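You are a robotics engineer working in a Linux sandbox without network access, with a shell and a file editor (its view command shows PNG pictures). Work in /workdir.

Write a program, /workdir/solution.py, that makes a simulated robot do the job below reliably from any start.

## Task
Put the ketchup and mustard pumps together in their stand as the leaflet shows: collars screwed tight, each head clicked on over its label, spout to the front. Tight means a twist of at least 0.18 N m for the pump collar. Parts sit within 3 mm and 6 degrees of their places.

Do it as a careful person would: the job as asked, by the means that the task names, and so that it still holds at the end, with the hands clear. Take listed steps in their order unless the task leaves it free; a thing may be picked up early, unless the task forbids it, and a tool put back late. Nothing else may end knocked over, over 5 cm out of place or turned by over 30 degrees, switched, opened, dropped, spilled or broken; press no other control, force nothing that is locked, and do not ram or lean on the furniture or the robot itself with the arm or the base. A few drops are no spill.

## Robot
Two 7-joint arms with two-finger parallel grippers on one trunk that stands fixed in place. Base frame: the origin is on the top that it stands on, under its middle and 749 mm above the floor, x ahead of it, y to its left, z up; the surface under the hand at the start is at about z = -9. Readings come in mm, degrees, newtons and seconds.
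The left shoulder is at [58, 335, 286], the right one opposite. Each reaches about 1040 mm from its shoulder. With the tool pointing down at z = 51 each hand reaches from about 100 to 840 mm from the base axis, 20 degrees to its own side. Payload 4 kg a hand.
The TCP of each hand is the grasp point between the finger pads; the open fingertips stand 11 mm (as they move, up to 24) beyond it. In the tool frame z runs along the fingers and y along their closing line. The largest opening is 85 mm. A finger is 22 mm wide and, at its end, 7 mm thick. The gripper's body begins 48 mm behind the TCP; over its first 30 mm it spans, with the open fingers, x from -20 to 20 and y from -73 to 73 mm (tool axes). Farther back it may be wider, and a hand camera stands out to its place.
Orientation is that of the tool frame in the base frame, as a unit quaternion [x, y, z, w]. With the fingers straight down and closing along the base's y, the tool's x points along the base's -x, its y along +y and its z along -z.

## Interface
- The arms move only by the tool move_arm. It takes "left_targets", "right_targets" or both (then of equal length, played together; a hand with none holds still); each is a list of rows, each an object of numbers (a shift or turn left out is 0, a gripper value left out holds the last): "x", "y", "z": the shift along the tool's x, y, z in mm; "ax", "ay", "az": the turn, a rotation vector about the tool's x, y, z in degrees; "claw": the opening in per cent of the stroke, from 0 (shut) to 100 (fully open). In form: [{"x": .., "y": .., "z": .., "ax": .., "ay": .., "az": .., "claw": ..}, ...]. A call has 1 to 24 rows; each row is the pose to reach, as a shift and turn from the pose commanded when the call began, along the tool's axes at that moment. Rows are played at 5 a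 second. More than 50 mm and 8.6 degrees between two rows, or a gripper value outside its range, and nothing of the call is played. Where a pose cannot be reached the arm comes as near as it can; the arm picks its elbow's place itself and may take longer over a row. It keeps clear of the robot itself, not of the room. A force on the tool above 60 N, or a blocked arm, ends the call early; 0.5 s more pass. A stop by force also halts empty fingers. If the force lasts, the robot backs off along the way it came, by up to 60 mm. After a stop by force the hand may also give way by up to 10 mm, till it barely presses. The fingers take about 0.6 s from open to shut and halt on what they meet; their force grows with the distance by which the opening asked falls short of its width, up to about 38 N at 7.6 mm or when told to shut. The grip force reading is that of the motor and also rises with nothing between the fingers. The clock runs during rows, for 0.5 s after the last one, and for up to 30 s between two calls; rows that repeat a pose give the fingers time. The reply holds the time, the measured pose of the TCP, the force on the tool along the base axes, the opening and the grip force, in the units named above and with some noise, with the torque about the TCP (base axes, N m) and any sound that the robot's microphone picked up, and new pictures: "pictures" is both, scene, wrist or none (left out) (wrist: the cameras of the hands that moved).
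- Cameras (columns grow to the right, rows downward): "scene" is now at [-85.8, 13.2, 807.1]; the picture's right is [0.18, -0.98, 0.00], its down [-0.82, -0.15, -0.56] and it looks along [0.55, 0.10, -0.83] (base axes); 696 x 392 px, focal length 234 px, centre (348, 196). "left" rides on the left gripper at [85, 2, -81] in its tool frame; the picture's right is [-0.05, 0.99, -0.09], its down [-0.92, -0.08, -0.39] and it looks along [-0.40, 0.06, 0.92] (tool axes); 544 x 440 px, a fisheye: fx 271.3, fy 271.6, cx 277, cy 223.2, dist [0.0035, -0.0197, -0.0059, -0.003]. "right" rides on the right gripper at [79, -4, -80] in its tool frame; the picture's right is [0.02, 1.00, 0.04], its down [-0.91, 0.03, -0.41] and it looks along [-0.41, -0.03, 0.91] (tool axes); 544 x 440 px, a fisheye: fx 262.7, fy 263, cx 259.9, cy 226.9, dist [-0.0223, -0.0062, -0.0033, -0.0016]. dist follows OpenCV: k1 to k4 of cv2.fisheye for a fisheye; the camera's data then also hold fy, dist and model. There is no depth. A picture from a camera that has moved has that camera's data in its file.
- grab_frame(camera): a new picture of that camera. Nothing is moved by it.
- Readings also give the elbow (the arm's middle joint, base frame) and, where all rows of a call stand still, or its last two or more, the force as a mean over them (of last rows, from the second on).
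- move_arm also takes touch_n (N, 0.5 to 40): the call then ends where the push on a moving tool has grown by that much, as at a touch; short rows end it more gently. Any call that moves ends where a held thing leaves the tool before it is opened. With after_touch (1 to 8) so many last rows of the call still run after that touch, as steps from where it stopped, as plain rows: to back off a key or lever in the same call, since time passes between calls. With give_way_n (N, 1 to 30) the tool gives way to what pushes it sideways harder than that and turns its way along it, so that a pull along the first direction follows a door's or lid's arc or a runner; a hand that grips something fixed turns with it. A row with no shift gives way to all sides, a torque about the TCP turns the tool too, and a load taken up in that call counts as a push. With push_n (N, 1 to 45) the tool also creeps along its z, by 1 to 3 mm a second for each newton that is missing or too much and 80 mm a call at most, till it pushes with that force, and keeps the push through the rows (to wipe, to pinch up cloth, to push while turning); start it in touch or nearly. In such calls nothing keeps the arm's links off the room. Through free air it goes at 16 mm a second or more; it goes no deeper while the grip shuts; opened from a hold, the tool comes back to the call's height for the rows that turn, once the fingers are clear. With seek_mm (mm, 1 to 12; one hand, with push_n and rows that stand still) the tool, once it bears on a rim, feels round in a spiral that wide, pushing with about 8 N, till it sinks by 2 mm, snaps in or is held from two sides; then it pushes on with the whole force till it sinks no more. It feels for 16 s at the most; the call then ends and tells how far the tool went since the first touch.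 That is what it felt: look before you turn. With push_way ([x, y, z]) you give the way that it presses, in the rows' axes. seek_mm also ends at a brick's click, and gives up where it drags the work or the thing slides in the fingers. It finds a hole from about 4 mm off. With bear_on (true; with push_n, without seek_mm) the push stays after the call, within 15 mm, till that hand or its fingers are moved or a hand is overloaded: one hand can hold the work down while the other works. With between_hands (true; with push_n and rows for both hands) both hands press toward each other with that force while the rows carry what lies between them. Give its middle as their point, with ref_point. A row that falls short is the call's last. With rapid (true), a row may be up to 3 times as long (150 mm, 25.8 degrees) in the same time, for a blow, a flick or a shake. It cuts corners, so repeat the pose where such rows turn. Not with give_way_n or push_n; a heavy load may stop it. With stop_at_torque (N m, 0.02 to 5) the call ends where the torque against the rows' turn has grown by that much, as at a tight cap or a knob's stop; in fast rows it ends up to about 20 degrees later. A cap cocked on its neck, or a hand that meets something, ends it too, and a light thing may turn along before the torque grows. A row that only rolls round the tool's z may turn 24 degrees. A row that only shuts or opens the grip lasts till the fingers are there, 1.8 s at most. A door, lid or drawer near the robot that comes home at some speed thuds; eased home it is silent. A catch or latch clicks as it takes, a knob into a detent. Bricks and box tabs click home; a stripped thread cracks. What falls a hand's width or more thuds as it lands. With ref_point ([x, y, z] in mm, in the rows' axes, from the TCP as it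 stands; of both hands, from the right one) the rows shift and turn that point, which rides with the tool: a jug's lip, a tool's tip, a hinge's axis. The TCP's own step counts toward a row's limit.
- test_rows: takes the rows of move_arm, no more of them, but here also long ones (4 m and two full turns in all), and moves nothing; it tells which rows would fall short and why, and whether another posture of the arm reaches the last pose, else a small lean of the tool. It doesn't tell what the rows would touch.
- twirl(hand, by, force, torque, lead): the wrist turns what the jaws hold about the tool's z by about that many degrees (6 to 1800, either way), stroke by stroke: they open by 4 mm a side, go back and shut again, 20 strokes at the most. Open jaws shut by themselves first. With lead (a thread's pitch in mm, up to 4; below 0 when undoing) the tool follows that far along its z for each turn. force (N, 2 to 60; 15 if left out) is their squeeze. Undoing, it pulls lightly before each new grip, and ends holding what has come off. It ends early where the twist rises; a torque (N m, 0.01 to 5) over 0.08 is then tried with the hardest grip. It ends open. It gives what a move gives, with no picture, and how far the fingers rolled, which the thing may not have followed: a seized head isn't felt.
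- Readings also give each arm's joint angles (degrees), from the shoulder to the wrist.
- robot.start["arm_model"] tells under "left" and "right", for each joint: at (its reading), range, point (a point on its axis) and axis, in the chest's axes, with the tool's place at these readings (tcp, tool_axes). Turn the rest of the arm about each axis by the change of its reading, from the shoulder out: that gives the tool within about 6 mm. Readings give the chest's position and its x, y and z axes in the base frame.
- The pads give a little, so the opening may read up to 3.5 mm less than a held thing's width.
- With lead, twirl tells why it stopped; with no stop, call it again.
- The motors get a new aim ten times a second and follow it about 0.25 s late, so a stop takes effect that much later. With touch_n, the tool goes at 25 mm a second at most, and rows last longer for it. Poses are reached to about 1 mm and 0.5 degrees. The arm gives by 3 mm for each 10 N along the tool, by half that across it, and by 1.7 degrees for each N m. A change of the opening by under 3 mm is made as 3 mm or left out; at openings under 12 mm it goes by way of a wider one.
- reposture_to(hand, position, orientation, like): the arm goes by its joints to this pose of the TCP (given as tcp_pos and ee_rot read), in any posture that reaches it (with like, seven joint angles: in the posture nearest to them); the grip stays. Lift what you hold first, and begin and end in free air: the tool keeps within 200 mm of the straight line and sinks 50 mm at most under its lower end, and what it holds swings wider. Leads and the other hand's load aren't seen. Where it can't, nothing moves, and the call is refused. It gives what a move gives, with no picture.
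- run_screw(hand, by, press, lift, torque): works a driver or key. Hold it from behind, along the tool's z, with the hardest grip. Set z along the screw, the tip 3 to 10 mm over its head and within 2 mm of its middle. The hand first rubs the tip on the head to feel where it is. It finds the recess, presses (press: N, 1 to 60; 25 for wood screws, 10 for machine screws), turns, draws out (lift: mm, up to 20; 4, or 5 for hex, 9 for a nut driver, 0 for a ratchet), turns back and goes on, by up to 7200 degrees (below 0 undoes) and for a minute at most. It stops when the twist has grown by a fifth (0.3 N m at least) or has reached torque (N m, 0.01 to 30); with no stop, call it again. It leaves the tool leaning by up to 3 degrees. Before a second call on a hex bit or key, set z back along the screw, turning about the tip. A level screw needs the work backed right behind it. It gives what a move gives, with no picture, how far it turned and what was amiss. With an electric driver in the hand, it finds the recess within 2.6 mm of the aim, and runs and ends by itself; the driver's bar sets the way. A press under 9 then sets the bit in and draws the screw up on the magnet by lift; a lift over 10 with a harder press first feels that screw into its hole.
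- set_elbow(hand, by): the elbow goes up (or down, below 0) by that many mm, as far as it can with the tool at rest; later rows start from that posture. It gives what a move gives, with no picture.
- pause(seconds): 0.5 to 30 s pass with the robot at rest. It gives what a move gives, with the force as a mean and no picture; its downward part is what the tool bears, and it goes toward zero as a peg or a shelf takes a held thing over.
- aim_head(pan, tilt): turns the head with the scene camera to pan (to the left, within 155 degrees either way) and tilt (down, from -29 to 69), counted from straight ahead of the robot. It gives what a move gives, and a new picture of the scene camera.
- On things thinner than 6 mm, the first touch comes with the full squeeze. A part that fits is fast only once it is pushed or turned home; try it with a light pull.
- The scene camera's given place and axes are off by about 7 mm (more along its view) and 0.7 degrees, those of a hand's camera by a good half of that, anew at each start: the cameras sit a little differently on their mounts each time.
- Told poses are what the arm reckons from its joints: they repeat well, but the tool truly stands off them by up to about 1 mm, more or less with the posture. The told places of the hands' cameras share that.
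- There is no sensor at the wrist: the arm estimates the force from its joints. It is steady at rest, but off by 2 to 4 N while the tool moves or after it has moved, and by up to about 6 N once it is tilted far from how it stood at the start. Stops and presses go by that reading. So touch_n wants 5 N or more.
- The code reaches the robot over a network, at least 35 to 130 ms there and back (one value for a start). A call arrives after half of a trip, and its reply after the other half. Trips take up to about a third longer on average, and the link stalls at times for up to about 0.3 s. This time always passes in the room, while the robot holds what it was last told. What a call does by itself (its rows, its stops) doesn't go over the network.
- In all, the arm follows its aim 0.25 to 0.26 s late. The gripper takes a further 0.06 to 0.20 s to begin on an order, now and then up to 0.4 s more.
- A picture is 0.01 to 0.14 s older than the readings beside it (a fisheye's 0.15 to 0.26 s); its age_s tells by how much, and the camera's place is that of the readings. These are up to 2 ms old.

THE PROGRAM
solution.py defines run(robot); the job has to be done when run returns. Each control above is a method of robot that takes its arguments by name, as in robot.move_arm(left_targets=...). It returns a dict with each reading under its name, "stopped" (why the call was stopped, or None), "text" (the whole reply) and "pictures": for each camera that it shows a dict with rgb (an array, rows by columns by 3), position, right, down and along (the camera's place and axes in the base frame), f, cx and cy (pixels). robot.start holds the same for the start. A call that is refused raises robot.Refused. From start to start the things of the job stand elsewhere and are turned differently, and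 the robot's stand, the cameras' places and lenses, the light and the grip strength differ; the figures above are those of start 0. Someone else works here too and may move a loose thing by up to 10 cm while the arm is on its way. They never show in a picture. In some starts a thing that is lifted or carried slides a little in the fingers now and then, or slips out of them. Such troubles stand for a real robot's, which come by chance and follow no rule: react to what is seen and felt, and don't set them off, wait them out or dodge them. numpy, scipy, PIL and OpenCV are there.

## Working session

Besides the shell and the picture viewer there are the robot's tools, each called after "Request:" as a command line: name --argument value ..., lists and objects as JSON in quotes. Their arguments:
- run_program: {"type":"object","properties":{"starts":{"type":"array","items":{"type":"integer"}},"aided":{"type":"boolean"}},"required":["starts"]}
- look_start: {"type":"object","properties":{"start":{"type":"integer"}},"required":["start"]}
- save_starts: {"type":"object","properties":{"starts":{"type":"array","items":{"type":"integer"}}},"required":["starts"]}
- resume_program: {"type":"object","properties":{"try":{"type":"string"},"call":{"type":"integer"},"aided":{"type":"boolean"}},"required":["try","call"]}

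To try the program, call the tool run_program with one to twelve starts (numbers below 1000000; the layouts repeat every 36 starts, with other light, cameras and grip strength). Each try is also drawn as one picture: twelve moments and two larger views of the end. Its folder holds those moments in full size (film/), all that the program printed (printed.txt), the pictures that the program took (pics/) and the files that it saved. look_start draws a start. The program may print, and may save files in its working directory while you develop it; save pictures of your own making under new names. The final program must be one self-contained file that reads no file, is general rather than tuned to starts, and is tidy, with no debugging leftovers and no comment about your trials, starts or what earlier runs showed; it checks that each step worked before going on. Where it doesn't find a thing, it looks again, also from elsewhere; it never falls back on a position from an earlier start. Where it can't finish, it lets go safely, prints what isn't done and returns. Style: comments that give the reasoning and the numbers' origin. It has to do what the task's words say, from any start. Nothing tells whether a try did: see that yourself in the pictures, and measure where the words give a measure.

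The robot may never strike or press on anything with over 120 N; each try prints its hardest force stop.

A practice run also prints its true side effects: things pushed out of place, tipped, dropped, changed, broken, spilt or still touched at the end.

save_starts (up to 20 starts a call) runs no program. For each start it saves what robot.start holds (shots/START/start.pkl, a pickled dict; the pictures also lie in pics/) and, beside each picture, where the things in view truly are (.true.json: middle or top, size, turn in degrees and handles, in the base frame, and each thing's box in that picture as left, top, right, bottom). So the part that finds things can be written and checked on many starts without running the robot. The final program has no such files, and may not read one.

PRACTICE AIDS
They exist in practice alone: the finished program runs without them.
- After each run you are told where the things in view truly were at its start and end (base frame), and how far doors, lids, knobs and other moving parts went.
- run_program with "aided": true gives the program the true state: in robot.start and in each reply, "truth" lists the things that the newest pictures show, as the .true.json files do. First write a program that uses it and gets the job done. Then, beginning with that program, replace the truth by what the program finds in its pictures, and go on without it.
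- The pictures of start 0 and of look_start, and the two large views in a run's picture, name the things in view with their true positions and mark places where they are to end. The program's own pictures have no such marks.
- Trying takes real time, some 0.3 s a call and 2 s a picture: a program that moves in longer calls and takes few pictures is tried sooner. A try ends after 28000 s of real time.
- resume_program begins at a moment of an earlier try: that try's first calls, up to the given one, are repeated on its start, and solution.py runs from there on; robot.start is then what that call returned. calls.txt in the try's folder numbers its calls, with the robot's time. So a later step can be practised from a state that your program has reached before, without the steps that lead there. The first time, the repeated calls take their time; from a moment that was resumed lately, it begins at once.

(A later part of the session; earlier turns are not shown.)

```bash
cd /workdir && cat src/00_head.py src/05_hand.py src/10_view.py
```

```text
"""Assemble the ketchup and mustard pumps in their stand.

Units are mm, degrees and newtons; places are in the base frame unless a name says otherwise.
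"""
import collections
import functools
import itertools

import cv2
import numpy as np
from scipy import ndimage
from scipy.spatial.transform import Rotation

UP = np.array([0.0, 0.0, 1.0])


class Trouble(Exception):
    """A step did not work out; the message says what was seen or felt."""


# ---------------------------------------------------------------- frames

def turn(vector):
    """Rotation matrix of a rotation vector in degrees."""
    return cv2.Rodrigues(np.radians(np.asarray(vector, float)))[0]


def turn_vector(rot):
    return Rotation.from_matrix(rot).as_rotvec(degrees=True)


def about_z(angle):
    return turn([0, 0, angle])


def about_x(angle):
    return turn([angle, 0, 0])


def about_y(angle):
    return turn([0, angle, 0])


def heading(vector):
    return np.degrees(np.arctan2(vector[1], vector[0]))


def wrap(angle, period=360):
    return (angle + period / 2) % period - period / 2


def norm(vectors):
    return np.linalg.norm(vectors, axis=-1)


def unit(vectors):
    return vectors / (norm(vectors)[..., None] + 1e-12)


class Pose:
    """A rigid frame: where its origin is and how its axes (the columns of rot) point."""

    def __init__(self, pos=(0, 0, 0), rot=None):
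        self.pos = np.array(pos, float)
        self.rot = np.eye(3) if rot is None else rot

    def __matmul__(self, other):
        return Pose(self.outer(other.pos), self.rot @ other.rot)

    def inverse(self):
        return Pose(-self.pos @ self.rot, self.rot.T)

    def outer(self, points):
        """Points given in this frame, seen from the frame that it lies in."""
        return np.asarray(points) @ self.rot.T + self.pos

    def inner(self, points):
        return (np.asarray(points) - self.pos) @ self.rot

    def shifted(self, shift):
        return Pose(self.pos + shift, self.rot)

    def at_height(self, z):
        return Pose([self.pos[0], self.pos[1], z], self.rot)

    def toward(self, other, share):
        """The pose that lies so much of the way to another."""
        return Pose(self.pos + share * (other.pos - self.pos), self.rot @ turn(share * turn_vector(self.rot.T @ other.rot)))

    def angle_to(self, other):
        return np.degrees(np.arccos(np.clip(((self.rot * other.rot).sum() - 1) / 2, -1, 1)))

    @property
    def yaw(self):
        return heading(self.rot[:, 0])

    @property
    def tilt(self):
        return np.degrees(np.arccos(np.clip(self.rot[2, 2], -1, 1)))


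def hand_down(yaw, lean=0.0):
    """Tool axes with the fingers down and the camera's side (tool x) toward yaw.

    A lean turns the tool about its closing line, so the pads stay upright; above 0 it takes the
    wrist toward the camera's side.
    """
    return about_z(yaw) @ about_y(lean) @ np.diag([1.0, -1.0, -1.0])
# ---------------------------------------------------------------- the hand's shape

STROKE = 85.0
PIECES_IN_SIGHT = 9     # the fingers and the palm; the other pieces lie behind the hand's own camera


def finger_reach(opening):
    """How far the fingertips stand beyond the TCP: 11 mm open, 24 shut, swinging on 57 mm links."""
    return np.sqrt(57.15 ** 2 - (opening / 2 - 5.6) ** 2) - 32.6


def along_outline(corners, step):
    """Points at most `step` apart round a closed outline, its corners among them."""
    corners = np.asarray(corners, float)
    return np.vstack([np.linspace(a, b, int(norm(b - a) / step) + 1, endpoint=False)
                      for a, b in zip(corners, np.roll(corners, -1, 0))])


@functools.lru_cache(None)
def hand_pieces(opening):
    """The hand as convex pieces, each a cloud of surface points in the tool frame.

    The sizes are those of the robot's description, the rest as one hand's camera sees the other.
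    """
    pad, tip = opening / 2, finger_reach(opening)

    def prism(outline, x_from, x_to, step):
        rim = along_outline(outline, step)
        return np.array([(x, y, z) for x in np.linspace(x_from, x_to, int((x_to - x_from) / step) + 2) for y, z in rim])

    finger = [
        prism([(pad, tip), (pad + 7, tip), (pad + 13, tip - 5), (pad + 15, tip - 38), (pad, tip - 38)], -11, 11, 4),
        prism([(pad + 2, tip - 38), (pad + 15, tip - 35), (pad + 33, tip - 47), (pad + 33, tip - 57),
               (pad + 2, tip - 52)], -14, 14, 6),
        prism([(pad + 1, tip - 40), (pad + 14, tip - 40), (pad + 14, tip - 50), (20, -82), (6, -76)], -20, 20, 6),
        prism([(pad + 20, tip - 50), (pad + 33, tip - 50), (74, tip - 92), (58, tip - 98)], -14, 14, 6),
    ]
    body = [prism([(-22, -62), (22, -62), (44, -80), (44, -140), (-44, -140), (-44, -80)], -38, 38, 8),
            prism([(-22, -74), (22, -74), (22, -130), (-22, -130)], -60, 104, 8),     # the camera on its bracket
            prism([(-46, -130), (46, -130), (46, -190), (-46, -190)], -42, 82, 16)]    # the wrist
    return finger + [piece * [1, -1, 1] for piece in finger] + body
# ---------------------------------------------------------------- pictures

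LENS_ANGLE = 1.0    # rad; the fisheye pictures are black from a little beyond this on


class View:
    """A picture of a hand's fisheye camera, with the pose and the opening of that hand."""

    def __init__(self, side, picture, tool, opening):
        self.side, self.tool, self.opening = side, tool, opening
        self.rgb = np.ascontiguousarray(picture["rgb"], np.uint8)
        axes = np.array([picture["right"], picture["down"], picture["along"]], float).T
        self.told = Pose(picture["position"], Rotation.from_matrix(axes).as_matrix())
        self.camera, self.white = self.told, None
        self.focal = np.array([picture["f"], picture["fy"]], float)
        # The told centre counts from the picture's corner, OpenCV from the first pixel's middle.
        self.centre = np.array([picture["cx"], picture["cy"]], float) - 0.5
        self.dist = np.array(picture["dist"], float)

    def _stretch(self, angle):
        k, a2 = self.dist, angle * angle
        return 1 + a2 * (k[0] + a2 * (k[1] + a2 * (k[2] + a2 * k[3])))

    def pixels(self, points):
        """Where base-frame points show. The lens ends near 1.2 rad; the cap keeps its model sane."""
        local = self.camera.inner(points)
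        radius = np.hypot(local[..., 0], local[..., 1]) + 1e-9
        angle = np.minimum(np.arctan2(radius, local[..., 2]), 1.35)
        return self.centre + self.focal * local[..., :2] * (angle * self._stretch(angle) / radius)[..., None]

    def rays(self, pixels):
        """Unit lines of sight through pixels, in the camera's axes."""
        flat = (pixels - self.centre) / self.focal
        angle = radius = norm(flat)
        for _ in range(8):
            angle = np.minimum(radius / self._stretch(angle), 1.35)
        return np.concatenate([unit(flat) * np.sin(angle)[..., None], np.cos(angle)[..., None]], -1)

    def colours(self, pixels):
        """Colours at a two-dimensional array of pixel places; a well lit white thing gives about 1."""
        return cv2.remap(self.rgb, pixels.astype(np.float32), None, cv2.INTER_CUBIC) / self.white

    def free_distance(self):
        """For each pixel, how far it is from the hand, the lens's circle and the picture's border."""
        rows, columns = np.indices(self.rgb.shape[:2])
        radius = norm((np.stack([columns, rows], -1) - self.centre) / self.focal)
        mask = (radius < LENS_ANGLE * self._stretch(LENS_ANGLE)).astype(np.uint8)
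        mask[[0, -1]] = mask[:, [0, -1]] = 0
        for piece in hand_pieces(round(self.opening))[:PIECES_IN_SIGHT]:
            cv2.fillConvexPoly(mask, cv2.convexHull(np.rint(self.pixels(self.tool.outer(piece))).astype(np.int32)), 0)
        return cv2.distanceTransform(mask, cv2.DIST_L2, 3)

    def shows(self, pixels, margin=3):
        """Whether the room shows at these pixel places."""
        columns, rows = np.moveaxis(np.clip(np.rint(pixels).astype(int), 0, np.array(self.rgb.shape[1::-1]) - 1), -1, 0)
        return self.free_distance[rows, columns] > margin


def ramp(value, none, full):
    return np.clip((value - none) / (full - none), 0, 1)


class Tone:
    """A family of colours: a hue (red over green, green over blue), its play, and a range of brightness."""

    def __init__(self, hue, play, darkest, brightest):
        self.hue, self.play, self.darkest, self.brightest = hue, play, darkest, brightest

    def __call__(self, colours):
        """How well colours belong to the family, from 0 to 1."""
        red, green, blue = np.moveaxis(colours, -1, 0)
        level = np.maximum(np.maximum(red, green), blue)
        off = ((red - green) / (level + 0.1) - self.hue[0]) ** 2 + ((green - blue) / (level + 0.1) - self.hue[1]) ** 2
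        return (np.exp(-off / (2 * self.play ** 2))
                * ramp(level, self.darkest - 0.2, self.darkest) * ramp(level, self.brightest + 0.2, self.brightest))


WHITE = Tone((0, 0), 0.1, 0.75, 9)
STEEL = Tone((0.02, 0.02), 0.1, 0.5, 9)
COILS = Tone((0.03, 0.06), 0.12, 0.5, 9)    # steel with the table showing through
DARK = Tone((0, 0), 0.12, 0, 0.5)
BLACK = Tone((0, 0), 0.2, 0, 0.18)
TEAL = Tone((-0.26, -0.07), 0.13, 0.2, 9)
YELLOW = Tone((0.15, 0.62), 0.2, 0.5, 9)
RED = Tone((0.62, 0.03), 0.2, 0.4, 9)
```

```bash
cd /workdir && cat src/15_calib.py src/20_shapes.py src/25_things.py
```

```text
# ---------------------------------------------------------------- where the cameras truly sit

def ray_gaps(pos_a, ray_a, pos_b, ray_b):
    """The angle (rad) by which two lines of sight miss each other."""
    base = unit(pos_b - pos_a)
    normal_a, normal_b = np.cross(base, ray_a), np.cross(base, ray_b)
    return (normal_a * ray_b).sum(-1) / np.sqrt((normal_a ** 2 + normal_b ** 2).sum(-1))


def matched_rays(views):
    """Spots that two pictures share, as (numbers of the two views, the two rays in camera axes)."""
    sift = cv2.SIFT_create(nfeatures=1200, contrastThreshold=0.015, enable_precise_upscale=True)
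    spots = []
    for view in views:
        keys, looks = sift.detectAndCompute(cv2.cvtColor(view.rgb, cv2.COLOR_RGB2GRAY),
                                            (view.free_distance > 12).astype(np.uint8))
        if looks is None:
            keys, looks = [], np.zeros((0, 128), np.float32)
        spots.append((view.rays(np.array([key.pt for key in keys]).reshape(-1, 2)), unit(np.sqrt(looks))))
    pairs, rays = [], []
    for a, b in itertools.combinations(range(len(views)), 2):
        (rays_a, looks_a), (rays_b, looks_b) = spots[a], spots[b]
        cam_a, cam_b = views[a].told, views[b].told
        if min(len(rays_a), len(rays_b)) < 2 or not 40 < norm(cam_a.pos - cam_b.pos) < 400:
            continue
        likeness = looks_a @ looks_b.T
        best = likeness.argmax(1)
        second, first = np.partition(likeness, -2, axis=1)[:, -2:].T
        # Mutual and clearly best, and within the 1.5 degrees that the told poses may be off.
        good = (likeness.argmax(0)[best] == np.arange(len(best))) & (1 - first < 0.6 * (1 - second))
        good &= abs(ray_gaps(cam_a.pos, rays_a @ cam_a.rot.T, cam_b.pos, rays_b[best] @ cam_b.rot.T)) < 0.026
        pairs.append(np.tile([a, b], (good.sum(), 1)))
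        rays.append(np.stack([rays_a[good], rays_b[best[good]]], 1))
    return np.vstack(pairs), np.vstack(rays)


def calibrate(views, pairs, rays):
    """Each hand's camera correction (a Pose in the told camera's frame) that makes the views agree.

    The told places are off by some 4 mm and 0.4 degrees, far more than the parts' play. Each view
    may also stray a little by itself, as the arm stands up to 1 mm off what it reckons.
    """
    sides = sorted({view.side for view in views})
    hand_of = np.array([sides.index(view.side) for view in views])
    told_pos, told_rot = np.array([v.told.pos for v in views]), np.array([v.told.rot for v in views])
    spread = np.array([[4, 4, 6, .4, .4, .4]] * len(sides) + [[.25, .25, .25, .03, .03, .03]] * len(views))

    def gaps(offsets):
        """offsets: shift and turn of the first and of the second camera of every pair."""
        ends = []
        for end, offset in enumerate(offsets):
            pos = told_pos + np.einsum("nij,nj->ni", told_rot, offset[:, :3])
            rot = told_rot @ Rotation.from_rotvec(offset[:, 3:], degrees=True).as_matrix()
            ends += [pos[pairs[:, end]], np.einsum("nij,nj->ni", rot[pairs[:, end]], rays[:, end])]
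        return ray_gaps(*ends)

    state, each = np.zeros_like(spread), np.arange(len(pairs))
    for noise in (8e-3, 4e-3, 2e-3, 1e-3, 1e-3, 1e-3, 1e-3, 1e-3):   # rad; 1e-3 is a quarter pixel
        offset = state[hand_of] + state[len(sides):]
        gap = gaps([offset, offset])
        slopes = np.zeros((len(pairs),) + state.shape)
        for end, axis in itertools.product(range(2), range(6)):
            nudged = [offset + 0.01 * np.eye(6)[axis] * (k == end) for k in range(2)]
            slope = (gaps(nudged) - gap) / 0.01
            slopes[each, hand_of[pairs[:, end]], axis] += slope
            slopes[each, len(sides) + pairs[:, end], axis] += slope
        slopes = slopes.reshape(len(pairs), -1)
        weighted = slopes.T / (noise ** 2 + gap ** 2) / 2
        prior = spread.ravel() ** -2
        state -= np.linalg.solve(weighted @ slopes + np.diag(prior),
                                 weighted @ gap + prior * state.ravel()).reshape(state.shape)
    return {side: Pose(offset[:3], turn(offset[3:])) for side, offset in zip(sides, state)}


def crossings(views, pairs, rays):
    """The points where matched lines of sight meet, to a pixel and at an angle of 6 degrees or more."""
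    eye_a, eye_b = np.array([view.camera.pos for view in views])[pairs.T]
    ray_a, ray_b = np.einsum("nkij,nkj->kni", np.array([view.camera.rot for view in views])[pairs], rays)
    normal = np.cross(ray_a, ray_b)
    distance = (np.cross(eye_b - eye_a, ray_b) * normal).sum(1) / (normal ** 2).sum(1)
    good = (abs(ray_gaps(eye_a, ray_a, eye_b, ray_b)) < 0.003) & (norm(normal) > 0.1) & (distance > 0)
    return (eye_a + distance[:, None] * ray_a)[good]


def white_of(views):
    """What a camera makes of white: the cast of its brighter greys, at the level that 5 % of all pixels pass."""
    colours = np.vstack([view.rgb[view.free_distance > 3][::7] for view in views]).astype(float) + 0.5
    cast = np.ones(3)
    for _ in range(4):
        low, high = (colours / cast).min(1), (colours / cast).max(1)
        grey = (low > 0.78 * high) & (colours.max(1) < 245)
        grey &= low >= np.median(low[grey])
        cast = np.median(colours[grey] / colours[grey].mean(1, keepdims=True), 0)
    return (cast * np.percentile((colours / cast).min(1), 95)).astype(np.float32)
# ---------------------------------------------------------------- shapes

EDGE_STEP = 3.0     # mm between the points that stand for an edge: about three pixels


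class Outline:
    """A rectangle with round corners, in plan; given one size only, a circle."""

    def __init__(self, length, width=None, corner=0.3, at=(0, 0)):
        self.radius = length / 2 if width is None else corner
        self.half = np.array([length, width or length]) / 2
        self.at = np.array(at, float)
        angles = np.radians(np.arange(2.5, 360, 5))
        outward = np.stack([np.cos(angles), np.sin(angles)], -1)
        self.corners = self.at + np.sign(outward) * (self.half - self.radius) + self.radius * outward
        loop = np.vstack([self.corners, self.corners[:1]])
        self.points, self.tangents = spread_along(loop, min(EDGE_STEP, length / 6))

    def distance(self, points):
        """Distance in plan, below 0 inside."""
        beyond = abs(points[..., :2] - self.at) - self.half + self.radius
        x, y = beyond[..., 0], beyond[..., 1]
        return np.hypot(np.maximum(x, 0), np.maximum(y, 0)) + np.minimum(np.maximum(x, y), 0) - self.radius


def spread_along(line, step):
    """Evenly spread points on a line of straight pieces, and the line's direction at each."""
    run = np.r_[0, np.cumsum(norm(np.diff(line, axis=0)))]
    count = max(round(run[-1] / step), 1)
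    places = (np.arange(count) + 0.5) * run[-1] / count
    behind, ahead = (np.stack([np.interp(places + d, run, axis) for axis in np.transpose(line)], -1) for d in (-.2, .2))
    return (behind + ahead) / 2, unit(ahead - behind)


def lifted(plan, z):
    return np.concatenate([plan, np.broadcast_to(z, plan.shape[:-1])[..., None]], -1)


class Prism:
    """An outline drawn up from one height to another, with holes in its top."""

    def __init__(self, outline, bottom, top, *holes):
        self.outline, self.bottom, self.top, self.holes = outline, bottom, top, holes
        self.rims = np.vstack([lifted(outline.points, z) for z in (bottom, top)])

    def distance(self, points):
        plan = np.max([self.outline.distance(points)] + [-hole.distance(points) for hole in self.holes], 0)
        rise = np.maximum(points[..., 2] - self.top, self.bottom - points[..., 2])
        return np.hypot(np.maximum(plan, 0), np.maximum(rise, 0)) + np.minimum(np.maximum(plan, rise), 0)

    def edges(self, eye):
        """The rims and the two flanks seen from eye, each as points, directions, and the way into the material."""
        found = []
        for outline, sense in [(self.outline, 1)] + [(hole, -1) for hole in self.holes]:
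            tangents = lifted(outline.tangents, 0)
            found.append((lifted(outline.points, self.top), tangents, sense * np.cross(UP, tangents)))
        found.append((lifted(self.outline.points, self.bottom), found[0][1], UP))
        if self.outline.distance(eye) > 0:
            middle, sight = self.outline.at - eye[:2], self.outline.corners - eye[:2]
            aside = np.arctan2(sight @ [-middle[1], middle[0]], sight @ middle)
            for foot in self.outline.corners[[aside.argmin(), aside.argmax()]]:
                points, tangents = spread_along([[*foot, self.bottom], [*foot, self.top]], EDGE_STEP)
                found.append((points, tangents, lifted(unit(self.outline.at - foot), 0)))
        return found

    def hides(self, eye, points):
        """Which points lie behind the prism: a sight is tried at its two levels and where it is nearest."""
        sight = eye - points + 1e-9
        levels = (np.array([[self.bottom + 0.3], [self.top - 0.3]]) - points[:, 2]) / sight[:, 2]
        enter, leave = np.clip(np.sort(levels, 0), 0, 1)
        nearest = ((self.outline.at - points[:, :2]) * sight[:, :2]).sum(1) / (sight[:, :2] ** 2).sum(1)
        shares = np.stack([enter, leave, np.clip(nearest, enter, leave), np.minimum(enter + 0.02, leave)])
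        passed = points + shares[..., None] * sight
        hidden = (leave > enter) & (self.outline.distance(passed).min(0) < -0.3)
        for hole in self.holes:
            hidden &= hole.distance(passed[:2]).max(0) > 0
        return hidden


class Wire:
    """A round rod bent along a line; what shows of it are its two flanks."""

    def __init__(self, line, thickness):
        self.points, self.tangents = spread_along(line, EDGE_STEP)
        self.radius = thickness / 2

    def edges(self, eye):
        aside = unit(np.cross(self.tangents, eye - self.points))
        return [(self.points + sense * self.radius * aside, self.tangents, -sense * aside) for sense in (1, -1)]
# ---------------------------------------------------------------- the things of the job

class Kind:
    """A sort of thing. Its frame has the origin under its axis and x along its length, to the front.

    distinct: the share of its edges that pictures usually show; mirroring steel shows fewest.
    cuts: the heights at which its cross-section is looked for.
    symmetry: the turn after which it looks the same, 0 for a round thing.
    bulk: prisms that take up room but are not drawn.
    """

    def __init__(self, name, prisms, tone=None, distinct=1, cuts=(), symmetry=0, wires=(), bulk=()):
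        self.name, self.prisms, self.tone, self.distinct = name, prisms, tone, distinct
        self.cuts, self.symmetry = cuts, symmetry
        self.drawn, self.solids = [*prisms, *wires], [*prisms, *bulk]
        self.height = max(prism.top for prism in prisms)
        self.skin = np.vstack([solid.rims for solid in self.solids])
        self.radius = norm(self.skin[:, :2]).max()


def tube(width, bottom, top, *bore):
    return Prism(Outline(width), bottom, top, *map(Outline, bore))


def pump_head(name, tone):
    return Kind(name, [tube(23.5, 0, 12), tube(35, 12, 25.5), tube(31, 25.5, 27.5)], tone, 0.45, [20], 360,
                wires=[Wire([(18, 0, 19), (76, 0, 19), (88, 0, 6)], 10)],
                bulk=[Prism(Outline(78, 10, 4, at=(54, 0)), 3, 23)])


# Sizes as the hand cameras measure them. One factor for all of them is measured at the stand and the jars.
BAYS = [Outline(120, 59.2, 2, at=(0, side * 49.2)) for side in (1, -1)]
STAND = Kind("stand", [Prism(Outline(141.5, 195), 0, 57), Prism(Outline(137, 190.5), 57, 59, *BAYS)],
             STEEL, 0.6, [58], 180)
JAR = Kind("jar", [Prism(Outline(118, 57, 5), 2.4, 98, Outline(112, 51, 2))], WHITE, 0.6, [97], 180)
LID = Kind("lid", [Prism(Outline(119.8, 58.8), 6.2, 9.2), tube(36.2, 9.8, 25.7, 27.8)], DARK, 0.55, [8, 25], 180,
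           bulk=[Prism(Outline(110, 49), 0, 6)])
BARREL = Kind("barrel", [tube(25.5, 1, 108), tube(33, 108, 120, 21.8)], STEEL, 0.4, [119])
SPRING = Kind("spring", [tube(17.3, 0.5, 58.5)], COILS, 0.4, [25, 40, 55])
PLUNGER = Kind("plunger", [tube(19.8, 1, 11.8), tube(12, 11.8, 85), tube(9.3, 85, 95.7)], WHITE, 0.5, [35, 55, 75, 94])
COLLAR = Kind("collar", [tube(45, 1, 25.8, 12.5)], DARK, 0.55, [25])
MUSTARD_HEAD, KETCHUP_HEAD = HEADS = pump_head("mustard head", YELLOW), pump_head("ketchup head", RED)
TRAY = Kind("tray", [Prism(Outline(274, 215, 10), 1, 8, Outline(265, 206, 6))], TEAL, 0.5, [7], 180)
TRAY_FLOOR = 4
SOCKETS = {part: Kind("tray socket", [tube(bore + 6, 0, height, bore)], TEAL, 0.55, [height - 0.5])
           for part, bore, height in ((BARREL, 28, 24.5), (PLUNGER, 22.5, 14), (SPRING, 20.5, 14))}

# How many there are of each part, the most striking first: what is found no longer misleads the search for the rest.
PARTS = {JAR: 2, LID: 2, COLLAR: 2, BARREL: 2, MUSTARD_HEAD: 1, KETCHUP_HEAD: 1, PLUNGER: 2, SPRING: 2}

# The ways in which a part can rest on a level top, upright first: the height of its origin, and its turn.
RESTS = {kind: [Pose()] + [Pose(height * UP, rot) for height, rot in fallen] for kinds, fallen in [
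    ([JAR], [(28.5, about_x(90)), (59, about_y(-90))]),
    ([LID], []),
    ([BARREL], [(12.7, about_y(-88))]),
    ([SPRING], [(9, about_y(-90))]),
    ([PLUNGER], [(10.6, about_y(-93))]),
    ([COLLAR], [(22.5, about_y(-90))]),
    (HEADS, [(15, about_y(6) @ about_x(77)), (15, about_y(6) @ about_x(-77)), (27.5, about_x(180))]),
] for kind in kinds}


class Thing:
    """One thing of a kind, where it is and how large."""

    def __init__(self, kind, pose, scale):
        self.kind, self.pose, self.scale = kind, pose, scale

    def at(self, pose):
        return Thing(self.kind, pose, self.scale)

    def outer(self, points):
        return self.pose.outer(self.scale * np.asarray(points))

    def inner(self, points):
        return self.pose.inner(points) / self.scale

    @property
    def middle(self):
        return self.outer(UP * self.kind.height / 2)

    @property
    def skin(self):
        return self.outer(self.kind.skin)

    @property
    def fallen(self):
        return self.pose.tilt > 45

    @property
    def turning(self):
        """How freely it may be turned about x, y and z, from 0 to 1. A head nods a little on its peg."""
        if self.pose.tilt > 1 + 7 * (self.kind in HEADS):
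            return np.array([not self.fallen or self.kind.symmetry > 0, 1, 1], float)
        return np.array([0, 0.5 * (self.kind in HEADS), self.kind.symmetry > 0], float)

    @property
    def extent(self):
        return self.scale * np.hypot(self.kind.radius, self.kind.height / 2)

    def distance(self, points):
        local = self.inner(points)
        return self.scale * np.min([solid.distance(local) for solid in self.kind.solids], 0)

    def hides(self, eye, points, prisms):
        return np.any([prism.hides(self.inner(eye), self.inner(points)) for prism in prisms], 0)

    def edges(self, eye, others):
        """Points on the edges that show from eye, their directions and the way into the material."""
        found = [np.stack(np.broadcast_arrays(*edge)) for shape in self.kind.drawn for edge in shape.edges(self.inner(eye))]
        points, tangents, inward = np.concatenate(found, 1)
        points, sight = self.outer(points), unit(self.middle - eye)
        shown = ~self.hides(eye, points, self.kind.prisms)
        for other in others:
            if norm(np.cross(other.middle - eye, sight)) < self.extent + other.extent:
                shown &= ~other.hides(eye, points, other.kind.solids)
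        self.group = np.concatenate([[k] * e.shape[1] for k, e in enumerate(found)])[shown]  # DEBUG
        return points[shown], tangents[shown] @ self.pose.rot.T, inward[shown] @ self.pose.rot.T


def move_together(things, pose):
    """Puts the first of the things at a pose, and takes the others along."""
    move = pose @ things[0].pose.inverse()
    for thing in things:
        thing.pose = move @ thing.pose
```

```bash
cd /workdir && cat src/30_fit.py src/35_find.py src/40_scene.py
```

```text
# ---------------------------------------------------------------- laying a shape onto pictures

class EdgeSearch:
    """What the pictures show across a thing's edges.

    For each edge point: peaks says how much like an edge of this thing the picture is at each of
    the steps (pixels outward), and slopes by how many pixels the point moves outward when the
    thing shifts (3), turns (3) and grows (1, per cent) in the given frame.
    """

    def __init__(self, things, views, others, frame, reach):
        self.steps = np.arange(-reach, reach + 0.1, 0.5)
        found = [self._search(thing, view, [other for other in (*things, *others) if other is not thing], frame)
                 for thing in things for view in views]
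        self.slopes, self.weights, self.usual, self.peaks, self.places = map(np.concatenate, zip(*found))

    def _search(self, thing, view, others, frame):
        points, tangents, inward = thing.edges(view.camera.pos, others)
        shown = view.shows(view.pixels(points), 2)
        points, tangents, inward = points[shown], tangents[shown], inward[shown]
        self.group = np.r_[getattr(self, "group", []), thing.group[shown]]  # DEBUG
        if not len(points):
            return np.zeros((0, 7)), *np.zeros((2, 0)), *np.zeros((2, 0, len(self.steps)))
        pixels = view.pixels(points)
        lens = (view.pixels(points[:, None] + 0.1 * np.eye(3)) - pixels[:, None]) / 0.1
        along = np.einsum("ni,nij->nj", tangents, lens)
        across = unit(along)[:, ::-1] * [1, -1]
        across *= np.where(np.einsum("ni,nij,nj->n", inward, lens, across) > 0, -1, 1)[:, None]
        pull, lever = np.einsum("nij,nj->ni", lens, across) @ frame.rot, frame.inner(points)
        slopes = np.c_[pull, np.radians(np.cross(lever, pull)), (pull * (lever - frame.inner(thing.pose.pos))).sum(1) / 100]
        # An edge seen end on, or from far, gives fewer independent pixels than it has points.
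        weights = np.minimum(norm(along) * EDGE_STEP / 3, 1.5)

        line = pixels[:, None] + self.steps[:, None] * across[:, None]
        before, middle, after = (view.colours(line + side * unit(along)[:, None]) for side in (-1, 0, 1))
        colours = ndimage.gaussian_filter1d((before + middle + after) / 3, 1.0, axis=1)
        rise = norm(np.gradient(colours, 0.5, axis=1))
        lengthwise = ndimage.gaussian_filter1d(norm(after - before) / 2, 1.0, axis=1)
        # Contrast counts against the brightness there, so that black on dark teal has its say.
        contrast = np.maximum(rise - lengthwise, 0) / (colours.max(-1) + 0.3)
        inside = np.roll(thing.kind.tone(colours), 3, axis=1)
        lower, upper = np.roll(rise, 1, axis=1), np.roll(rise, -1, axis=1)
        is_peak = (rise > lower) & (rise >= upper) & view.shows(line, 2) & (abs(self.steps) < self.steps[-1] - 1)
        peaks = is_peak * contrast / (contrast + 0.04) * (0.4 + 0.6 * inside)
        places = self.steps + 0.25 * is_peak * (upper - lower) / np.maximum(2 * rise - lower - upper, 1e-9)
        return slopes, weights, np.full(len(points), thing.kind.distinct), peaks, places

    def likeness(self, play):
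        """peaks, each widened by play pixels."""
        offsets = np.arange(-int(2 * play), int(2 * play) + 1) / 2
        return ndimage.grey_dilation(self.peaks, structure=-(offsets[None] / play) ** 2, mode="constant")

    def best_change(self, spread):
        """The change that most edges speak for: random tries within the spread, drawn ever closer round the best."""
        dice = np.random.default_rng(0)
        tries = dice.normal(size=(1200, 7)) * np.linspace(0, 1.6, 1200)[:, None] ** 0.5
        for play, scatter in ((4, 0.3), (3, 0.15), (2, 0.07), (1.5, 0)):
            columns = np.clip(np.rint(2 * (self.slopes @ (tries * spread).T - self.steps[0])), 0, len(self.steps) - 1)
            votes = self.weights @ np.take_along_axis(self.likeness(play), columns.astype(int), 1)
            best = tries[np.argsort((tries[:, spread > 0] ** 2).sum(1) / 2 - votes)[:20]]
            tries = np.repeat(best, 20, 0) + scatter * dice.normal(size=(400, 7))
        return best[0] * spread

    def nearest_peaks(self, change):
        misses = self.places - (self.slopes @ change)[:, None]
        worth = self.peaks * np.exp(-(misses / 1.3) ** 2)
        chosen = np.arange(len(worth)), worth.argmax(1)
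        return misses[chosen], worth[chosen]

    def refine(self, change, spread, so_far):
        """Least squares on the nearest peaks. A point counts as good to a pixel only, as neighbours err alike."""
        slopes, held = self.slopes * spread, np.where(spread > 0, spread, 1)
        for _ in range(4):
            misses, worth = self.nearest_peaks(change)
            weighted = slopes.T * self.weights * worth
            change = change + spread * np.linalg.solve(weighted @ slopes + np.eye(7),
                                                       weighted @ misses - (so_far + change) / held)
        return change

    def support(self, change):
        """The share of the expected edges that the pictures show, against the usual share."""
        return self.weights @ (self.nearest_peaks(change)[1] / self.usual) / (self.weights.sum() + 5)


def fit(thing, views, others, shift, angle=(0, 0, 0), size=0, frame=None, riders=()):
    """The thing moved to where its edges lie best on the pictures, and its support there (about 1 if it is real).

    shift, angle and size (per cent) say how far it may be off, as one standard deviation, in the
    given frame or else about its own middle. Riders move with the thing, and their edges count too.
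    """
    frame = frame or Pose(thing.middle, about_z(heading(thing.pose.rot[:, 1]) - 90))
    spread, so_far = np.array([*shift, *angle, size], float), np.zeros(7)
    for reach in (24, 5, 5):
        search = EdgeSearch([thing, *riders], views, others, frame, reach)
        change = search.refine(search.best_change(spread) if reach > 5 else np.zeros(7), spread, so_far)
        move = frame @ Pose(change[:3], turn(change[3:6])) @ frame.inverse()
        thing = Thing(thing.kind, move @ thing.pose, thing.scale * (1 + change[6] / 100))
        riders = [rider.at(move @ rider.pose) for rider in riders]
        frame, so_far = frame.shifted(frame.rot @ change[:3]), so_far + change
    return thing, search.support(change)
# ---------------------------------------------------------------- finding things

def edge_field(picture):
    """Edge strength (0 to 1) times the cosine and the sine of twice the edge's angle, so that stray edges cancel."""
    rows, columns = (cv2.Sobel(picture, -1, *order, scale=1 / 8).reshape(*picture.shape[:2], -1) for order in ((0, 1), (1, 0)))
    rr, cc, rc = (np.einsum("ijk,ijk->ij", a, b) for a, b in ((rows, rows), (columns, columns), (rows, columns)))
    return np.stack([rr - cc, 2 * rc]) / (rr + cc + 0.035 ** 2)


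def unexplained(view, things):
    """The pixels of a view that show the room but none of the given things."""
    mask = (view.free_distance > 4).astype(np.uint8)
    for thing in things:
        for solid in thing.kind.solids:
            pixels = view.pixels(thing.outer(solid.rims))
            cv2.fillConvexPoly(mask, cv2.convexHull(np.rint(pixels).astype(np.int32)), 0)
    return cv2.erode(mask, np.ones((5, 5), np.uint8))


def merged_level(views, masks, grid, z, tone):
    """All views laid onto the level z. Only what truly is at that height agrees in tone and edges."""
    total, weight = np.zeros((3,) + grid.shape[:2], np.float32), np.full(grid.shape[:2], 0.15, np.float32)
    for view, mask in zip(views, masks):
        near = [np.flatnonzero(abs(line - middle) < 440) for line, middle in zip((grid[:, 0, 0], grid[0, :, 1]), view.camera.pos)]
        if min(map(len, near)) > 3:
            window = np.s_[near[0][0]:near[0][-1], near[1][0]:near[1][-1]]
            points = lifted(grid[window], z)
            pixels = view.pixels(points).astype(np.float32)
            colours = view.colours(pixels)
            steepness = unit(view.camera.pos - points)[..., 2] ** 3     # steep views are sharper and less hidden
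            share = cv2.remap(mask, pixels, None, cv2.INTER_NEAREST) * steepness.astype(np.float32)
            total[(..., *window)] += share * np.concatenate([tone(colours)[None], edge_field(colours)])
            weight[window] += share
    return total / weight


def section_kernels(thing, z, step):
    """What merged_level should show round a thing that stands at the origin: its tone within, not without, and its edges."""
    count = int((norm(thing.skin[:, :2]).max() + 8) / step)
    line = (np.arange(-count, count + 1, 0.5) - 0.25) * step
    inside = thing.distance(lifted(np.stack(np.meshgrid(line, line, indexing="ij"), -1), z)) < 0
    inside = cv2.resize(inside.astype(np.float32), None, fx=0.5, fy=0.5, interpolation=cv2.INTER_AREA)
    filled = ndimage.binary_fill_holes(inside > 0)
    band = ndimage.binary_dilation(filled, iterations=4) & ~ndimage.binary_dilation(filled)
    edges = edge_field(0.05 * inside)
    return np.concatenate([(inside / inside.sum() - band / band.sum())[None], edges / np.hypot(*edges).sum()]).astype(np.float32)


def likely_places(sample, views, known, low, high, count):
    """Copies of the sample, which stands at the origin, at the places and turns that the views speak for most."""
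    kind, step = sample.kind, 2.0 if sample.kind.radius < 50 else 3.0
    grid = np.stack(np.meshgrid(*(np.arange(a, b, step) for a, b in zip(low, high)), indexing="ij"), -1)
    masks = [unexplained(view, known) for view in views]
    heights = [sample.outer(UP * cut)[2] for cut in kind.cuts]
    if sample.fallen:   # a round thing shows its outline at its middle, a box at its top
        heights = [sample.skin[:, 2].max() - 1 if kind is JAR else sample.middle[2]]
    levels = [merged_level(views, masks, grid, z, kind.tone) for z in heights]
    turned = [sample.at(Pose(rot=about_z(yaw)) @ sample.pose)
              for yaw in range(0, 360 if sample.fallen else kind.symmetry or 1, 6)]
    best, which = np.zeros(grid.shape[:2], np.float32), np.zeros(grid.shape[:2], int)
    for number, thing in enumerate(turned):
        tone, *edges = np.mean([[cv2.filter2D(field, -1, kernel) for field, kernel in zip(level, section_kernels(thing, z, step))]
                                for level, z in zip(levels, heights)], 0)
        score = np.maximum(tone + 0.15, 0) * (sum(edges) + 0.03)
        which[score > best] = number
        best = np.maximum(best, score)
    found = []
    likely_places.map = best.copy()  # DEBUG
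    while len(found) < count and best.max() > 0:
        cell = np.unravel_index(best.argmax(), best.shape)
        thing = turned[which[cell]]
        found.append(thing.at(thing.pose.shifted(lifted(grid[cell], 0))))
        found[-1].score = best[cell]  # DEBUG
        best[norm(grid - grid[cell]) < 8 + kind.radius / 2] = 0
    return found
# ---------------------------------------------------------------- what is known about the table

# Grades of support. A real thing has 0.7 to 1.2, a look-alike under 0.55, an empty place about 0.15.
CLEARLY_THERE, CREDIBLE, STILL_THERE, GONE = 0.85, 0.62, 0.5, 0.3
CLEARLY_BETTER = 0.12


class Scene:
    """The stand, the loose parts, the parts that are built in, and what else is in the way."""

    def __init__(self):
        self.stand = None
        self.pumps = {}     # for each kind of head: the parts built in over its label so far
        self.bays = {}      # for each kind of head: its bay's outline in the stand
        self.loose, self.trays, self.sockets, self.leaflet = [], [], [], []

    @property
    def floor(self):
        return self.stand.pose.pos[2]

    @property
    def built(self):
        return [part for parts in self.pumps.values() for part in parts]

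    def things(self, *but):
        everything = [self.stand, *self.built, *self.loose, *self.trays, *self.sockets, *self.leaflet]
        return [thing for thing in everything if thing and thing not in but]

    def solid_things(self, *but):
        """The things in which no other part can stand."""
        return self.things(*self.trays, *self.sockets, *but)

    def missing(self, kind):
        return PARTS[kind] - sum(thing.kind is kind for thing in self.things())

    def views_of(self, thing, views):
        """The six nearest views in which most of the thing is in the picture and hidden by nothing but what it sits in."""
        others = [other for other in self.things(thing) if other.distance(thing.skin).min() > 3]

        def is_clear(view):
            shown = view.shows(view.pixels(thing.edges(view.camera.pos, others)[0]))
            return shown.sum() > 0.6 * len(thing.edges(view.camera.pos, [])[0])

        near = [view for view in views if norm(view.camera.pos - thing.middle) < 600]
        return list(itertools.islice(filter(is_clear, sorted(near, key=lambda v: norm(v.camera.pos - thing.middle))), 6))

    def credible(self, guesses, views, rivals, rise=2.0, size=0, askew=0):
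        """Those guesses that hold up in two views or more and stand in no rival, fitted, the best first."""
        known, fits, found = self.things(), [], []
        for guess in guesses:
            showing = self.views_of(guess, views)
            if len(showing) >= 2:
                level = fit(guess, showing, known, (2, 2, rise), 3 * guess.turning, size)
                fits.append(level)
                if askew and GONE < level[1] < CLEARLY_THERE:   # it may rest on a rim or another part
                    tilted = fit(level[0], showing, known, (2, 2, 4), (askew, askew, 3))[0]
                    tilted, support = fit(tilted, showing, known, (1, 1, 2), (askew / 2, askew / 2, 1))
                    fits.append((tilted, support - CLEARLY_BETTER))
        note("credible", guesses and guesses[0].kind.name, [(t.middle.round(), round(t.pose.tilt), round(s, 2)) for t, s in fits if s > .5])  # DEBUG
        for thing, support in sorted(fits, key=lambda pair: -pair[1]):
            if support > CREDIBLE and all(other.distance(thing.skin).min() > -2 and norm(other.middle - thing.middle) > 15
                                          for other in rivals + found):
                found.append(thing)
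        return found

    def search(self, sample, views, count, but=()):
        eyes = np.array([view.camera.pos[:2] for view in views])
        sample = sample.at(sample.pose.shifted(sample.middle * (-1, -1, 0)))
        return likely_places(sample, views, self.solid_things(*but), eyes.min(0) - 250, eyes.max(0) + 250, count)

    def find_stand(self, views):
        """The stand gives the table's height (to begin with, that of the robot's own foot) and the things' size."""
        for stand in self.credible(self.search(Thing(STAND, Pose(-5 * UP), 1), views, 4), views, [], rise=4, size=3):
            stand = fit(stand, self.views_of(stand, views), [], (1, 1, 2), (0, 0, 1), 1)[0]
            if self.read_labels(stand, views):
                return True
        return False

    def read_labels(self, stand, views):
        """Takes the stand over, with x to its front, if one long face clearly has a yellow and a red label."""
        label = np.stack(np.meshgrid(71, np.linspace(-36, 36, 13), np.linspace(16, 44, 6)), -1)[:, 0]
        readings = []
        for half_turn, bays in itertools.product((0, 180), (BAYS, BAYS[::-1])):
            turned = stand.at(stand.pose @ Pose(rot=about_z(half_turn)))
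            facing = [view for view in views if turned.inner(view.camera.pos)[0] > 130]
            matches = []
            for head, bay in zip(HEADS, bays):
                pixels = [view.pixels(turned.outer(label + lifted(bay.at, 0))) for view in facing]
                matches.append(max([0] + [(head.tone(view.colours(spots)) * view.shows(spots)).mean()
                                          for view, spots in zip(facing, pixels)]))
            readings.append((np.prod(matches), turned, dict(zip(HEADS, bays))))
        second, best = sorted(readings, key=lambda reading: reading[0])[-2:]
        note("labels", [round(r[0], 3) for r in readings], stand.scale)  # DEBUG
        if best[0] > 2 * second[0] + 0.03:
            _, self.stand, self.bays = best
            self.pumps = {head: [] for head in HEADS}
        return self.stand is not None

    def find_leaflet(self, points):
        """The leaflet is the one large sloping face with print on it. It is kept as a flight of steps that holds it."""
        points = points[(points[:, 2] > self.floor + 25) & (points[:, 2] < self.floor + 280)]
        dice, face = np.random.default_rng(0), points[:0]
        for a, b, c in points[dice.integers(len(points), size=(300, 3))] if len(points) else []:
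            normal = unit(np.cross(b - a, c - a))
            on_it = points[(abs((points - a) @ normal) < 3) & (norm(points - (a + b + c) / 3) < 260)]
            if 0.25 < abs(normal[2]) < 0.7 and len(on_it) > len(face):
                face = on_it
        if len(face) < 30:
            return
        normal = np.linalg.svd(face - face.mean(0), full_matrices=False)[2][2]
        normal *= np.sign(normal[2])
        slope = norm(normal[:2]) / normal[2]
        frame = Pose(face.mean(0), about_z(heading(normal))).at_height(self.floor)
        left, right = np.percentile(frame.inner(face)[:, 1], [99, 1])
        foot = frame @ Pose([(face[:, 2].mean() - self.floor) / slope, (left + right) / 2, 0])
        # It is up to 420 wide, 195 deep and 270 tall, with 25 blank at each side; what wasn't seen may lie at either end.
        width = 420 + max(370 - (left - right), 0)
        steps = [Prism(Outline(200 - z / slope, width, at=(-95 - z / slope / 2, 0)), z, z + 30) for z in range(0, 270, 30)]
        self.leaflet = [Thing(Kind("leaflet", steps), foot, 1)]

    def resting(self, kind, rest, place):
        """A part that rests in one of its ways at a place, which is a level pose."""
        return Thing(kind, place @ Pose(self.stand.scale * rest.pos, rest.rot), self.stand.scale)

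    def find_parts(self, views):
        """Looks for every part that isn't accounted for: first for all that stand level, then for any others."""
        place = Pose((self.floor + TRAY_FLOOR / 2) * UP)
        on_peg = Pose(4 * UP, about_y(3))   # a tray's peg lifts a head by 6 mm and tips it by 4 degrees
        level = [(kind, on_peg if kind in HEADS else Pose(), 0) for kind in PARTS]
        for kind, rest, askew in level + [(kind, rest, 8) for kind in PARTS for rest in RESTS[kind][::-1]]:
            if self.missing(kind):
                guesses = self.search(self.resting(kind, rest, place), views, 10 if kind.radius < 15 else 5)
                found = self.credible(guesses, views, self.solid_things(), 4 if askew or kind in HEADS else 2, askew=askew)
                self.loose += found[:self.missing(kind)]

    def find_trays(self, views):
        """Rims and sockets are in the fingers' way. A socket with a part in it is hard to spot, so each part is tried."""
        tray = self.resting(TRAY, Pose(), Pose(self.floor * UP))
        self.trays += self.credible(self.search(tray, views, 3), views, self.trays, rise=1)
        for guest, kind in SOCKETS.items():
            sample = self.resting(kind, Pose(TRAY_FLOOR * UP), tray.pose)
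            filled = [sample.at(sample.pose.shifted(part.pose.pos * (1, 1, 0))) for part in self.loose if part.kind is guest]
            self.sockets += self.credible(self.search(sample, views, 8) + filled, views, self.sockets, rise=1)

    def free_places(self):
        """Up to eight level places with much room round them. Between the things there is surely table."""
        corners = np.vstack([thing.skin[:, :2] for thing in self.things()]).astype(np.float32)
        hull, lines = cv2.convexHull(corners), map(np.arange, corners.min(0), corners.max(0), (15, 15))
        grid = lifted(np.array([xy for xy in itertools.product(*lines) if cv2.pointPolygonTest(hull, xy, True) > 30]), self.floor)
        room = np.min([thing.distance(grid + 8 * UP) for thing in self.things()], 0)
        places = []
        while len(places) < 8 and room.max() > 25:
            spot = grid[room.argmax()]
            on_tray = any(TRAY.prisms[0].outline.distance(tray.inner(spot)) < 0 for tray in self.trays)
            places.append(spot + TRAY_FLOOR * on_tray * UP)
            room[norm(grid - spot) < 90] = 0
        return places

    def track(self, things, views, shift, angle, in_hand, free=True):
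        """Moves things, as one body, to where the views show them. Tells whether they are still near where they were.

        Things that aren't free, but held in place by others, are moved only on the strength of a clear view.
        """
        first, *riders = things
        others, angle = self.things(*things) + in_hand, angle * first.turning
        fitted, support = fit(first, views, others, shift, angle, riders=riders)
        if free and support < CLEARLY_THERE:    # a long thing that was moved lengthwise still fits in part
            farther = fit(first, views, others, np.multiply(shift, (4, 4, 1)), angle * (1, 1, 3), riders=riders)
            if farther[1] > max(support + CLEARLY_BETTER, CREDIBLE):
                fitted, support = farther
        compare(f"x{len(things)} {support:.2f} moved {fitted.middle - first.middle}", fitted)  # DEBUG
        if support < (STILL_THERE if free else CLEARLY_THERE):
            return False
        move_together(things, fitted.pose)
        return True

    def support(self, thing, views):
        """How well a thing still shows where it was; 1 if the views can't tell."""
        clear = self.views_of(thing, views)
        return fit(thing, clear, self.things(thing), (1, 1, 0.5), (0, 0, 0.5))[1] if clear else 1

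    def find_stand_again(self, views):
        """For a stand that was pushed aside with all in it; that won't have turned its front to the back."""
        load, fits = [self.stand, *self.built], []
        for guess in self.search(self.stand.at(Pose(self.floor * UP)), views, 5, but=load):
            yaw = self.stand.pose.yaw + wrap(guess.pose.yaw - self.stand.pose.yaw, 180)
            stand, *riders = copies = [thing.at(thing.pose) for thing in load]
            move_together(copies, Pose(guess.pose.pos, about_z(yaw)))
            near = sorted(views, key=lambda view: norm(view.camera.pos - stand.middle))[:4]
            fits.append(fit(stand, near, self.things(*load), (3, 3, 0), (0, 0, 3), riders=riders))
        stand, support = max(fits, key=lambda pair: pair[1], default=(None, 0))
        if support > CREDIBLE:
            move_together(load, stand.pose)

    def take_stock(self, views):
        """Forgets what these views no longer show in its place, and looks for all that is missing."""
        if self.support(self.stand, views) < CREDIBLE:
            self.find_stand_again(views)
        for things, least in ((self.loose, CREDIBLE), (self.trays, STILL_THERE), (self.sockets, GONE)):
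            things[:] = [thing for thing in things if self.support(thing, views) > least]
        self.find_parts(views)
        self.find_trays(views)
```

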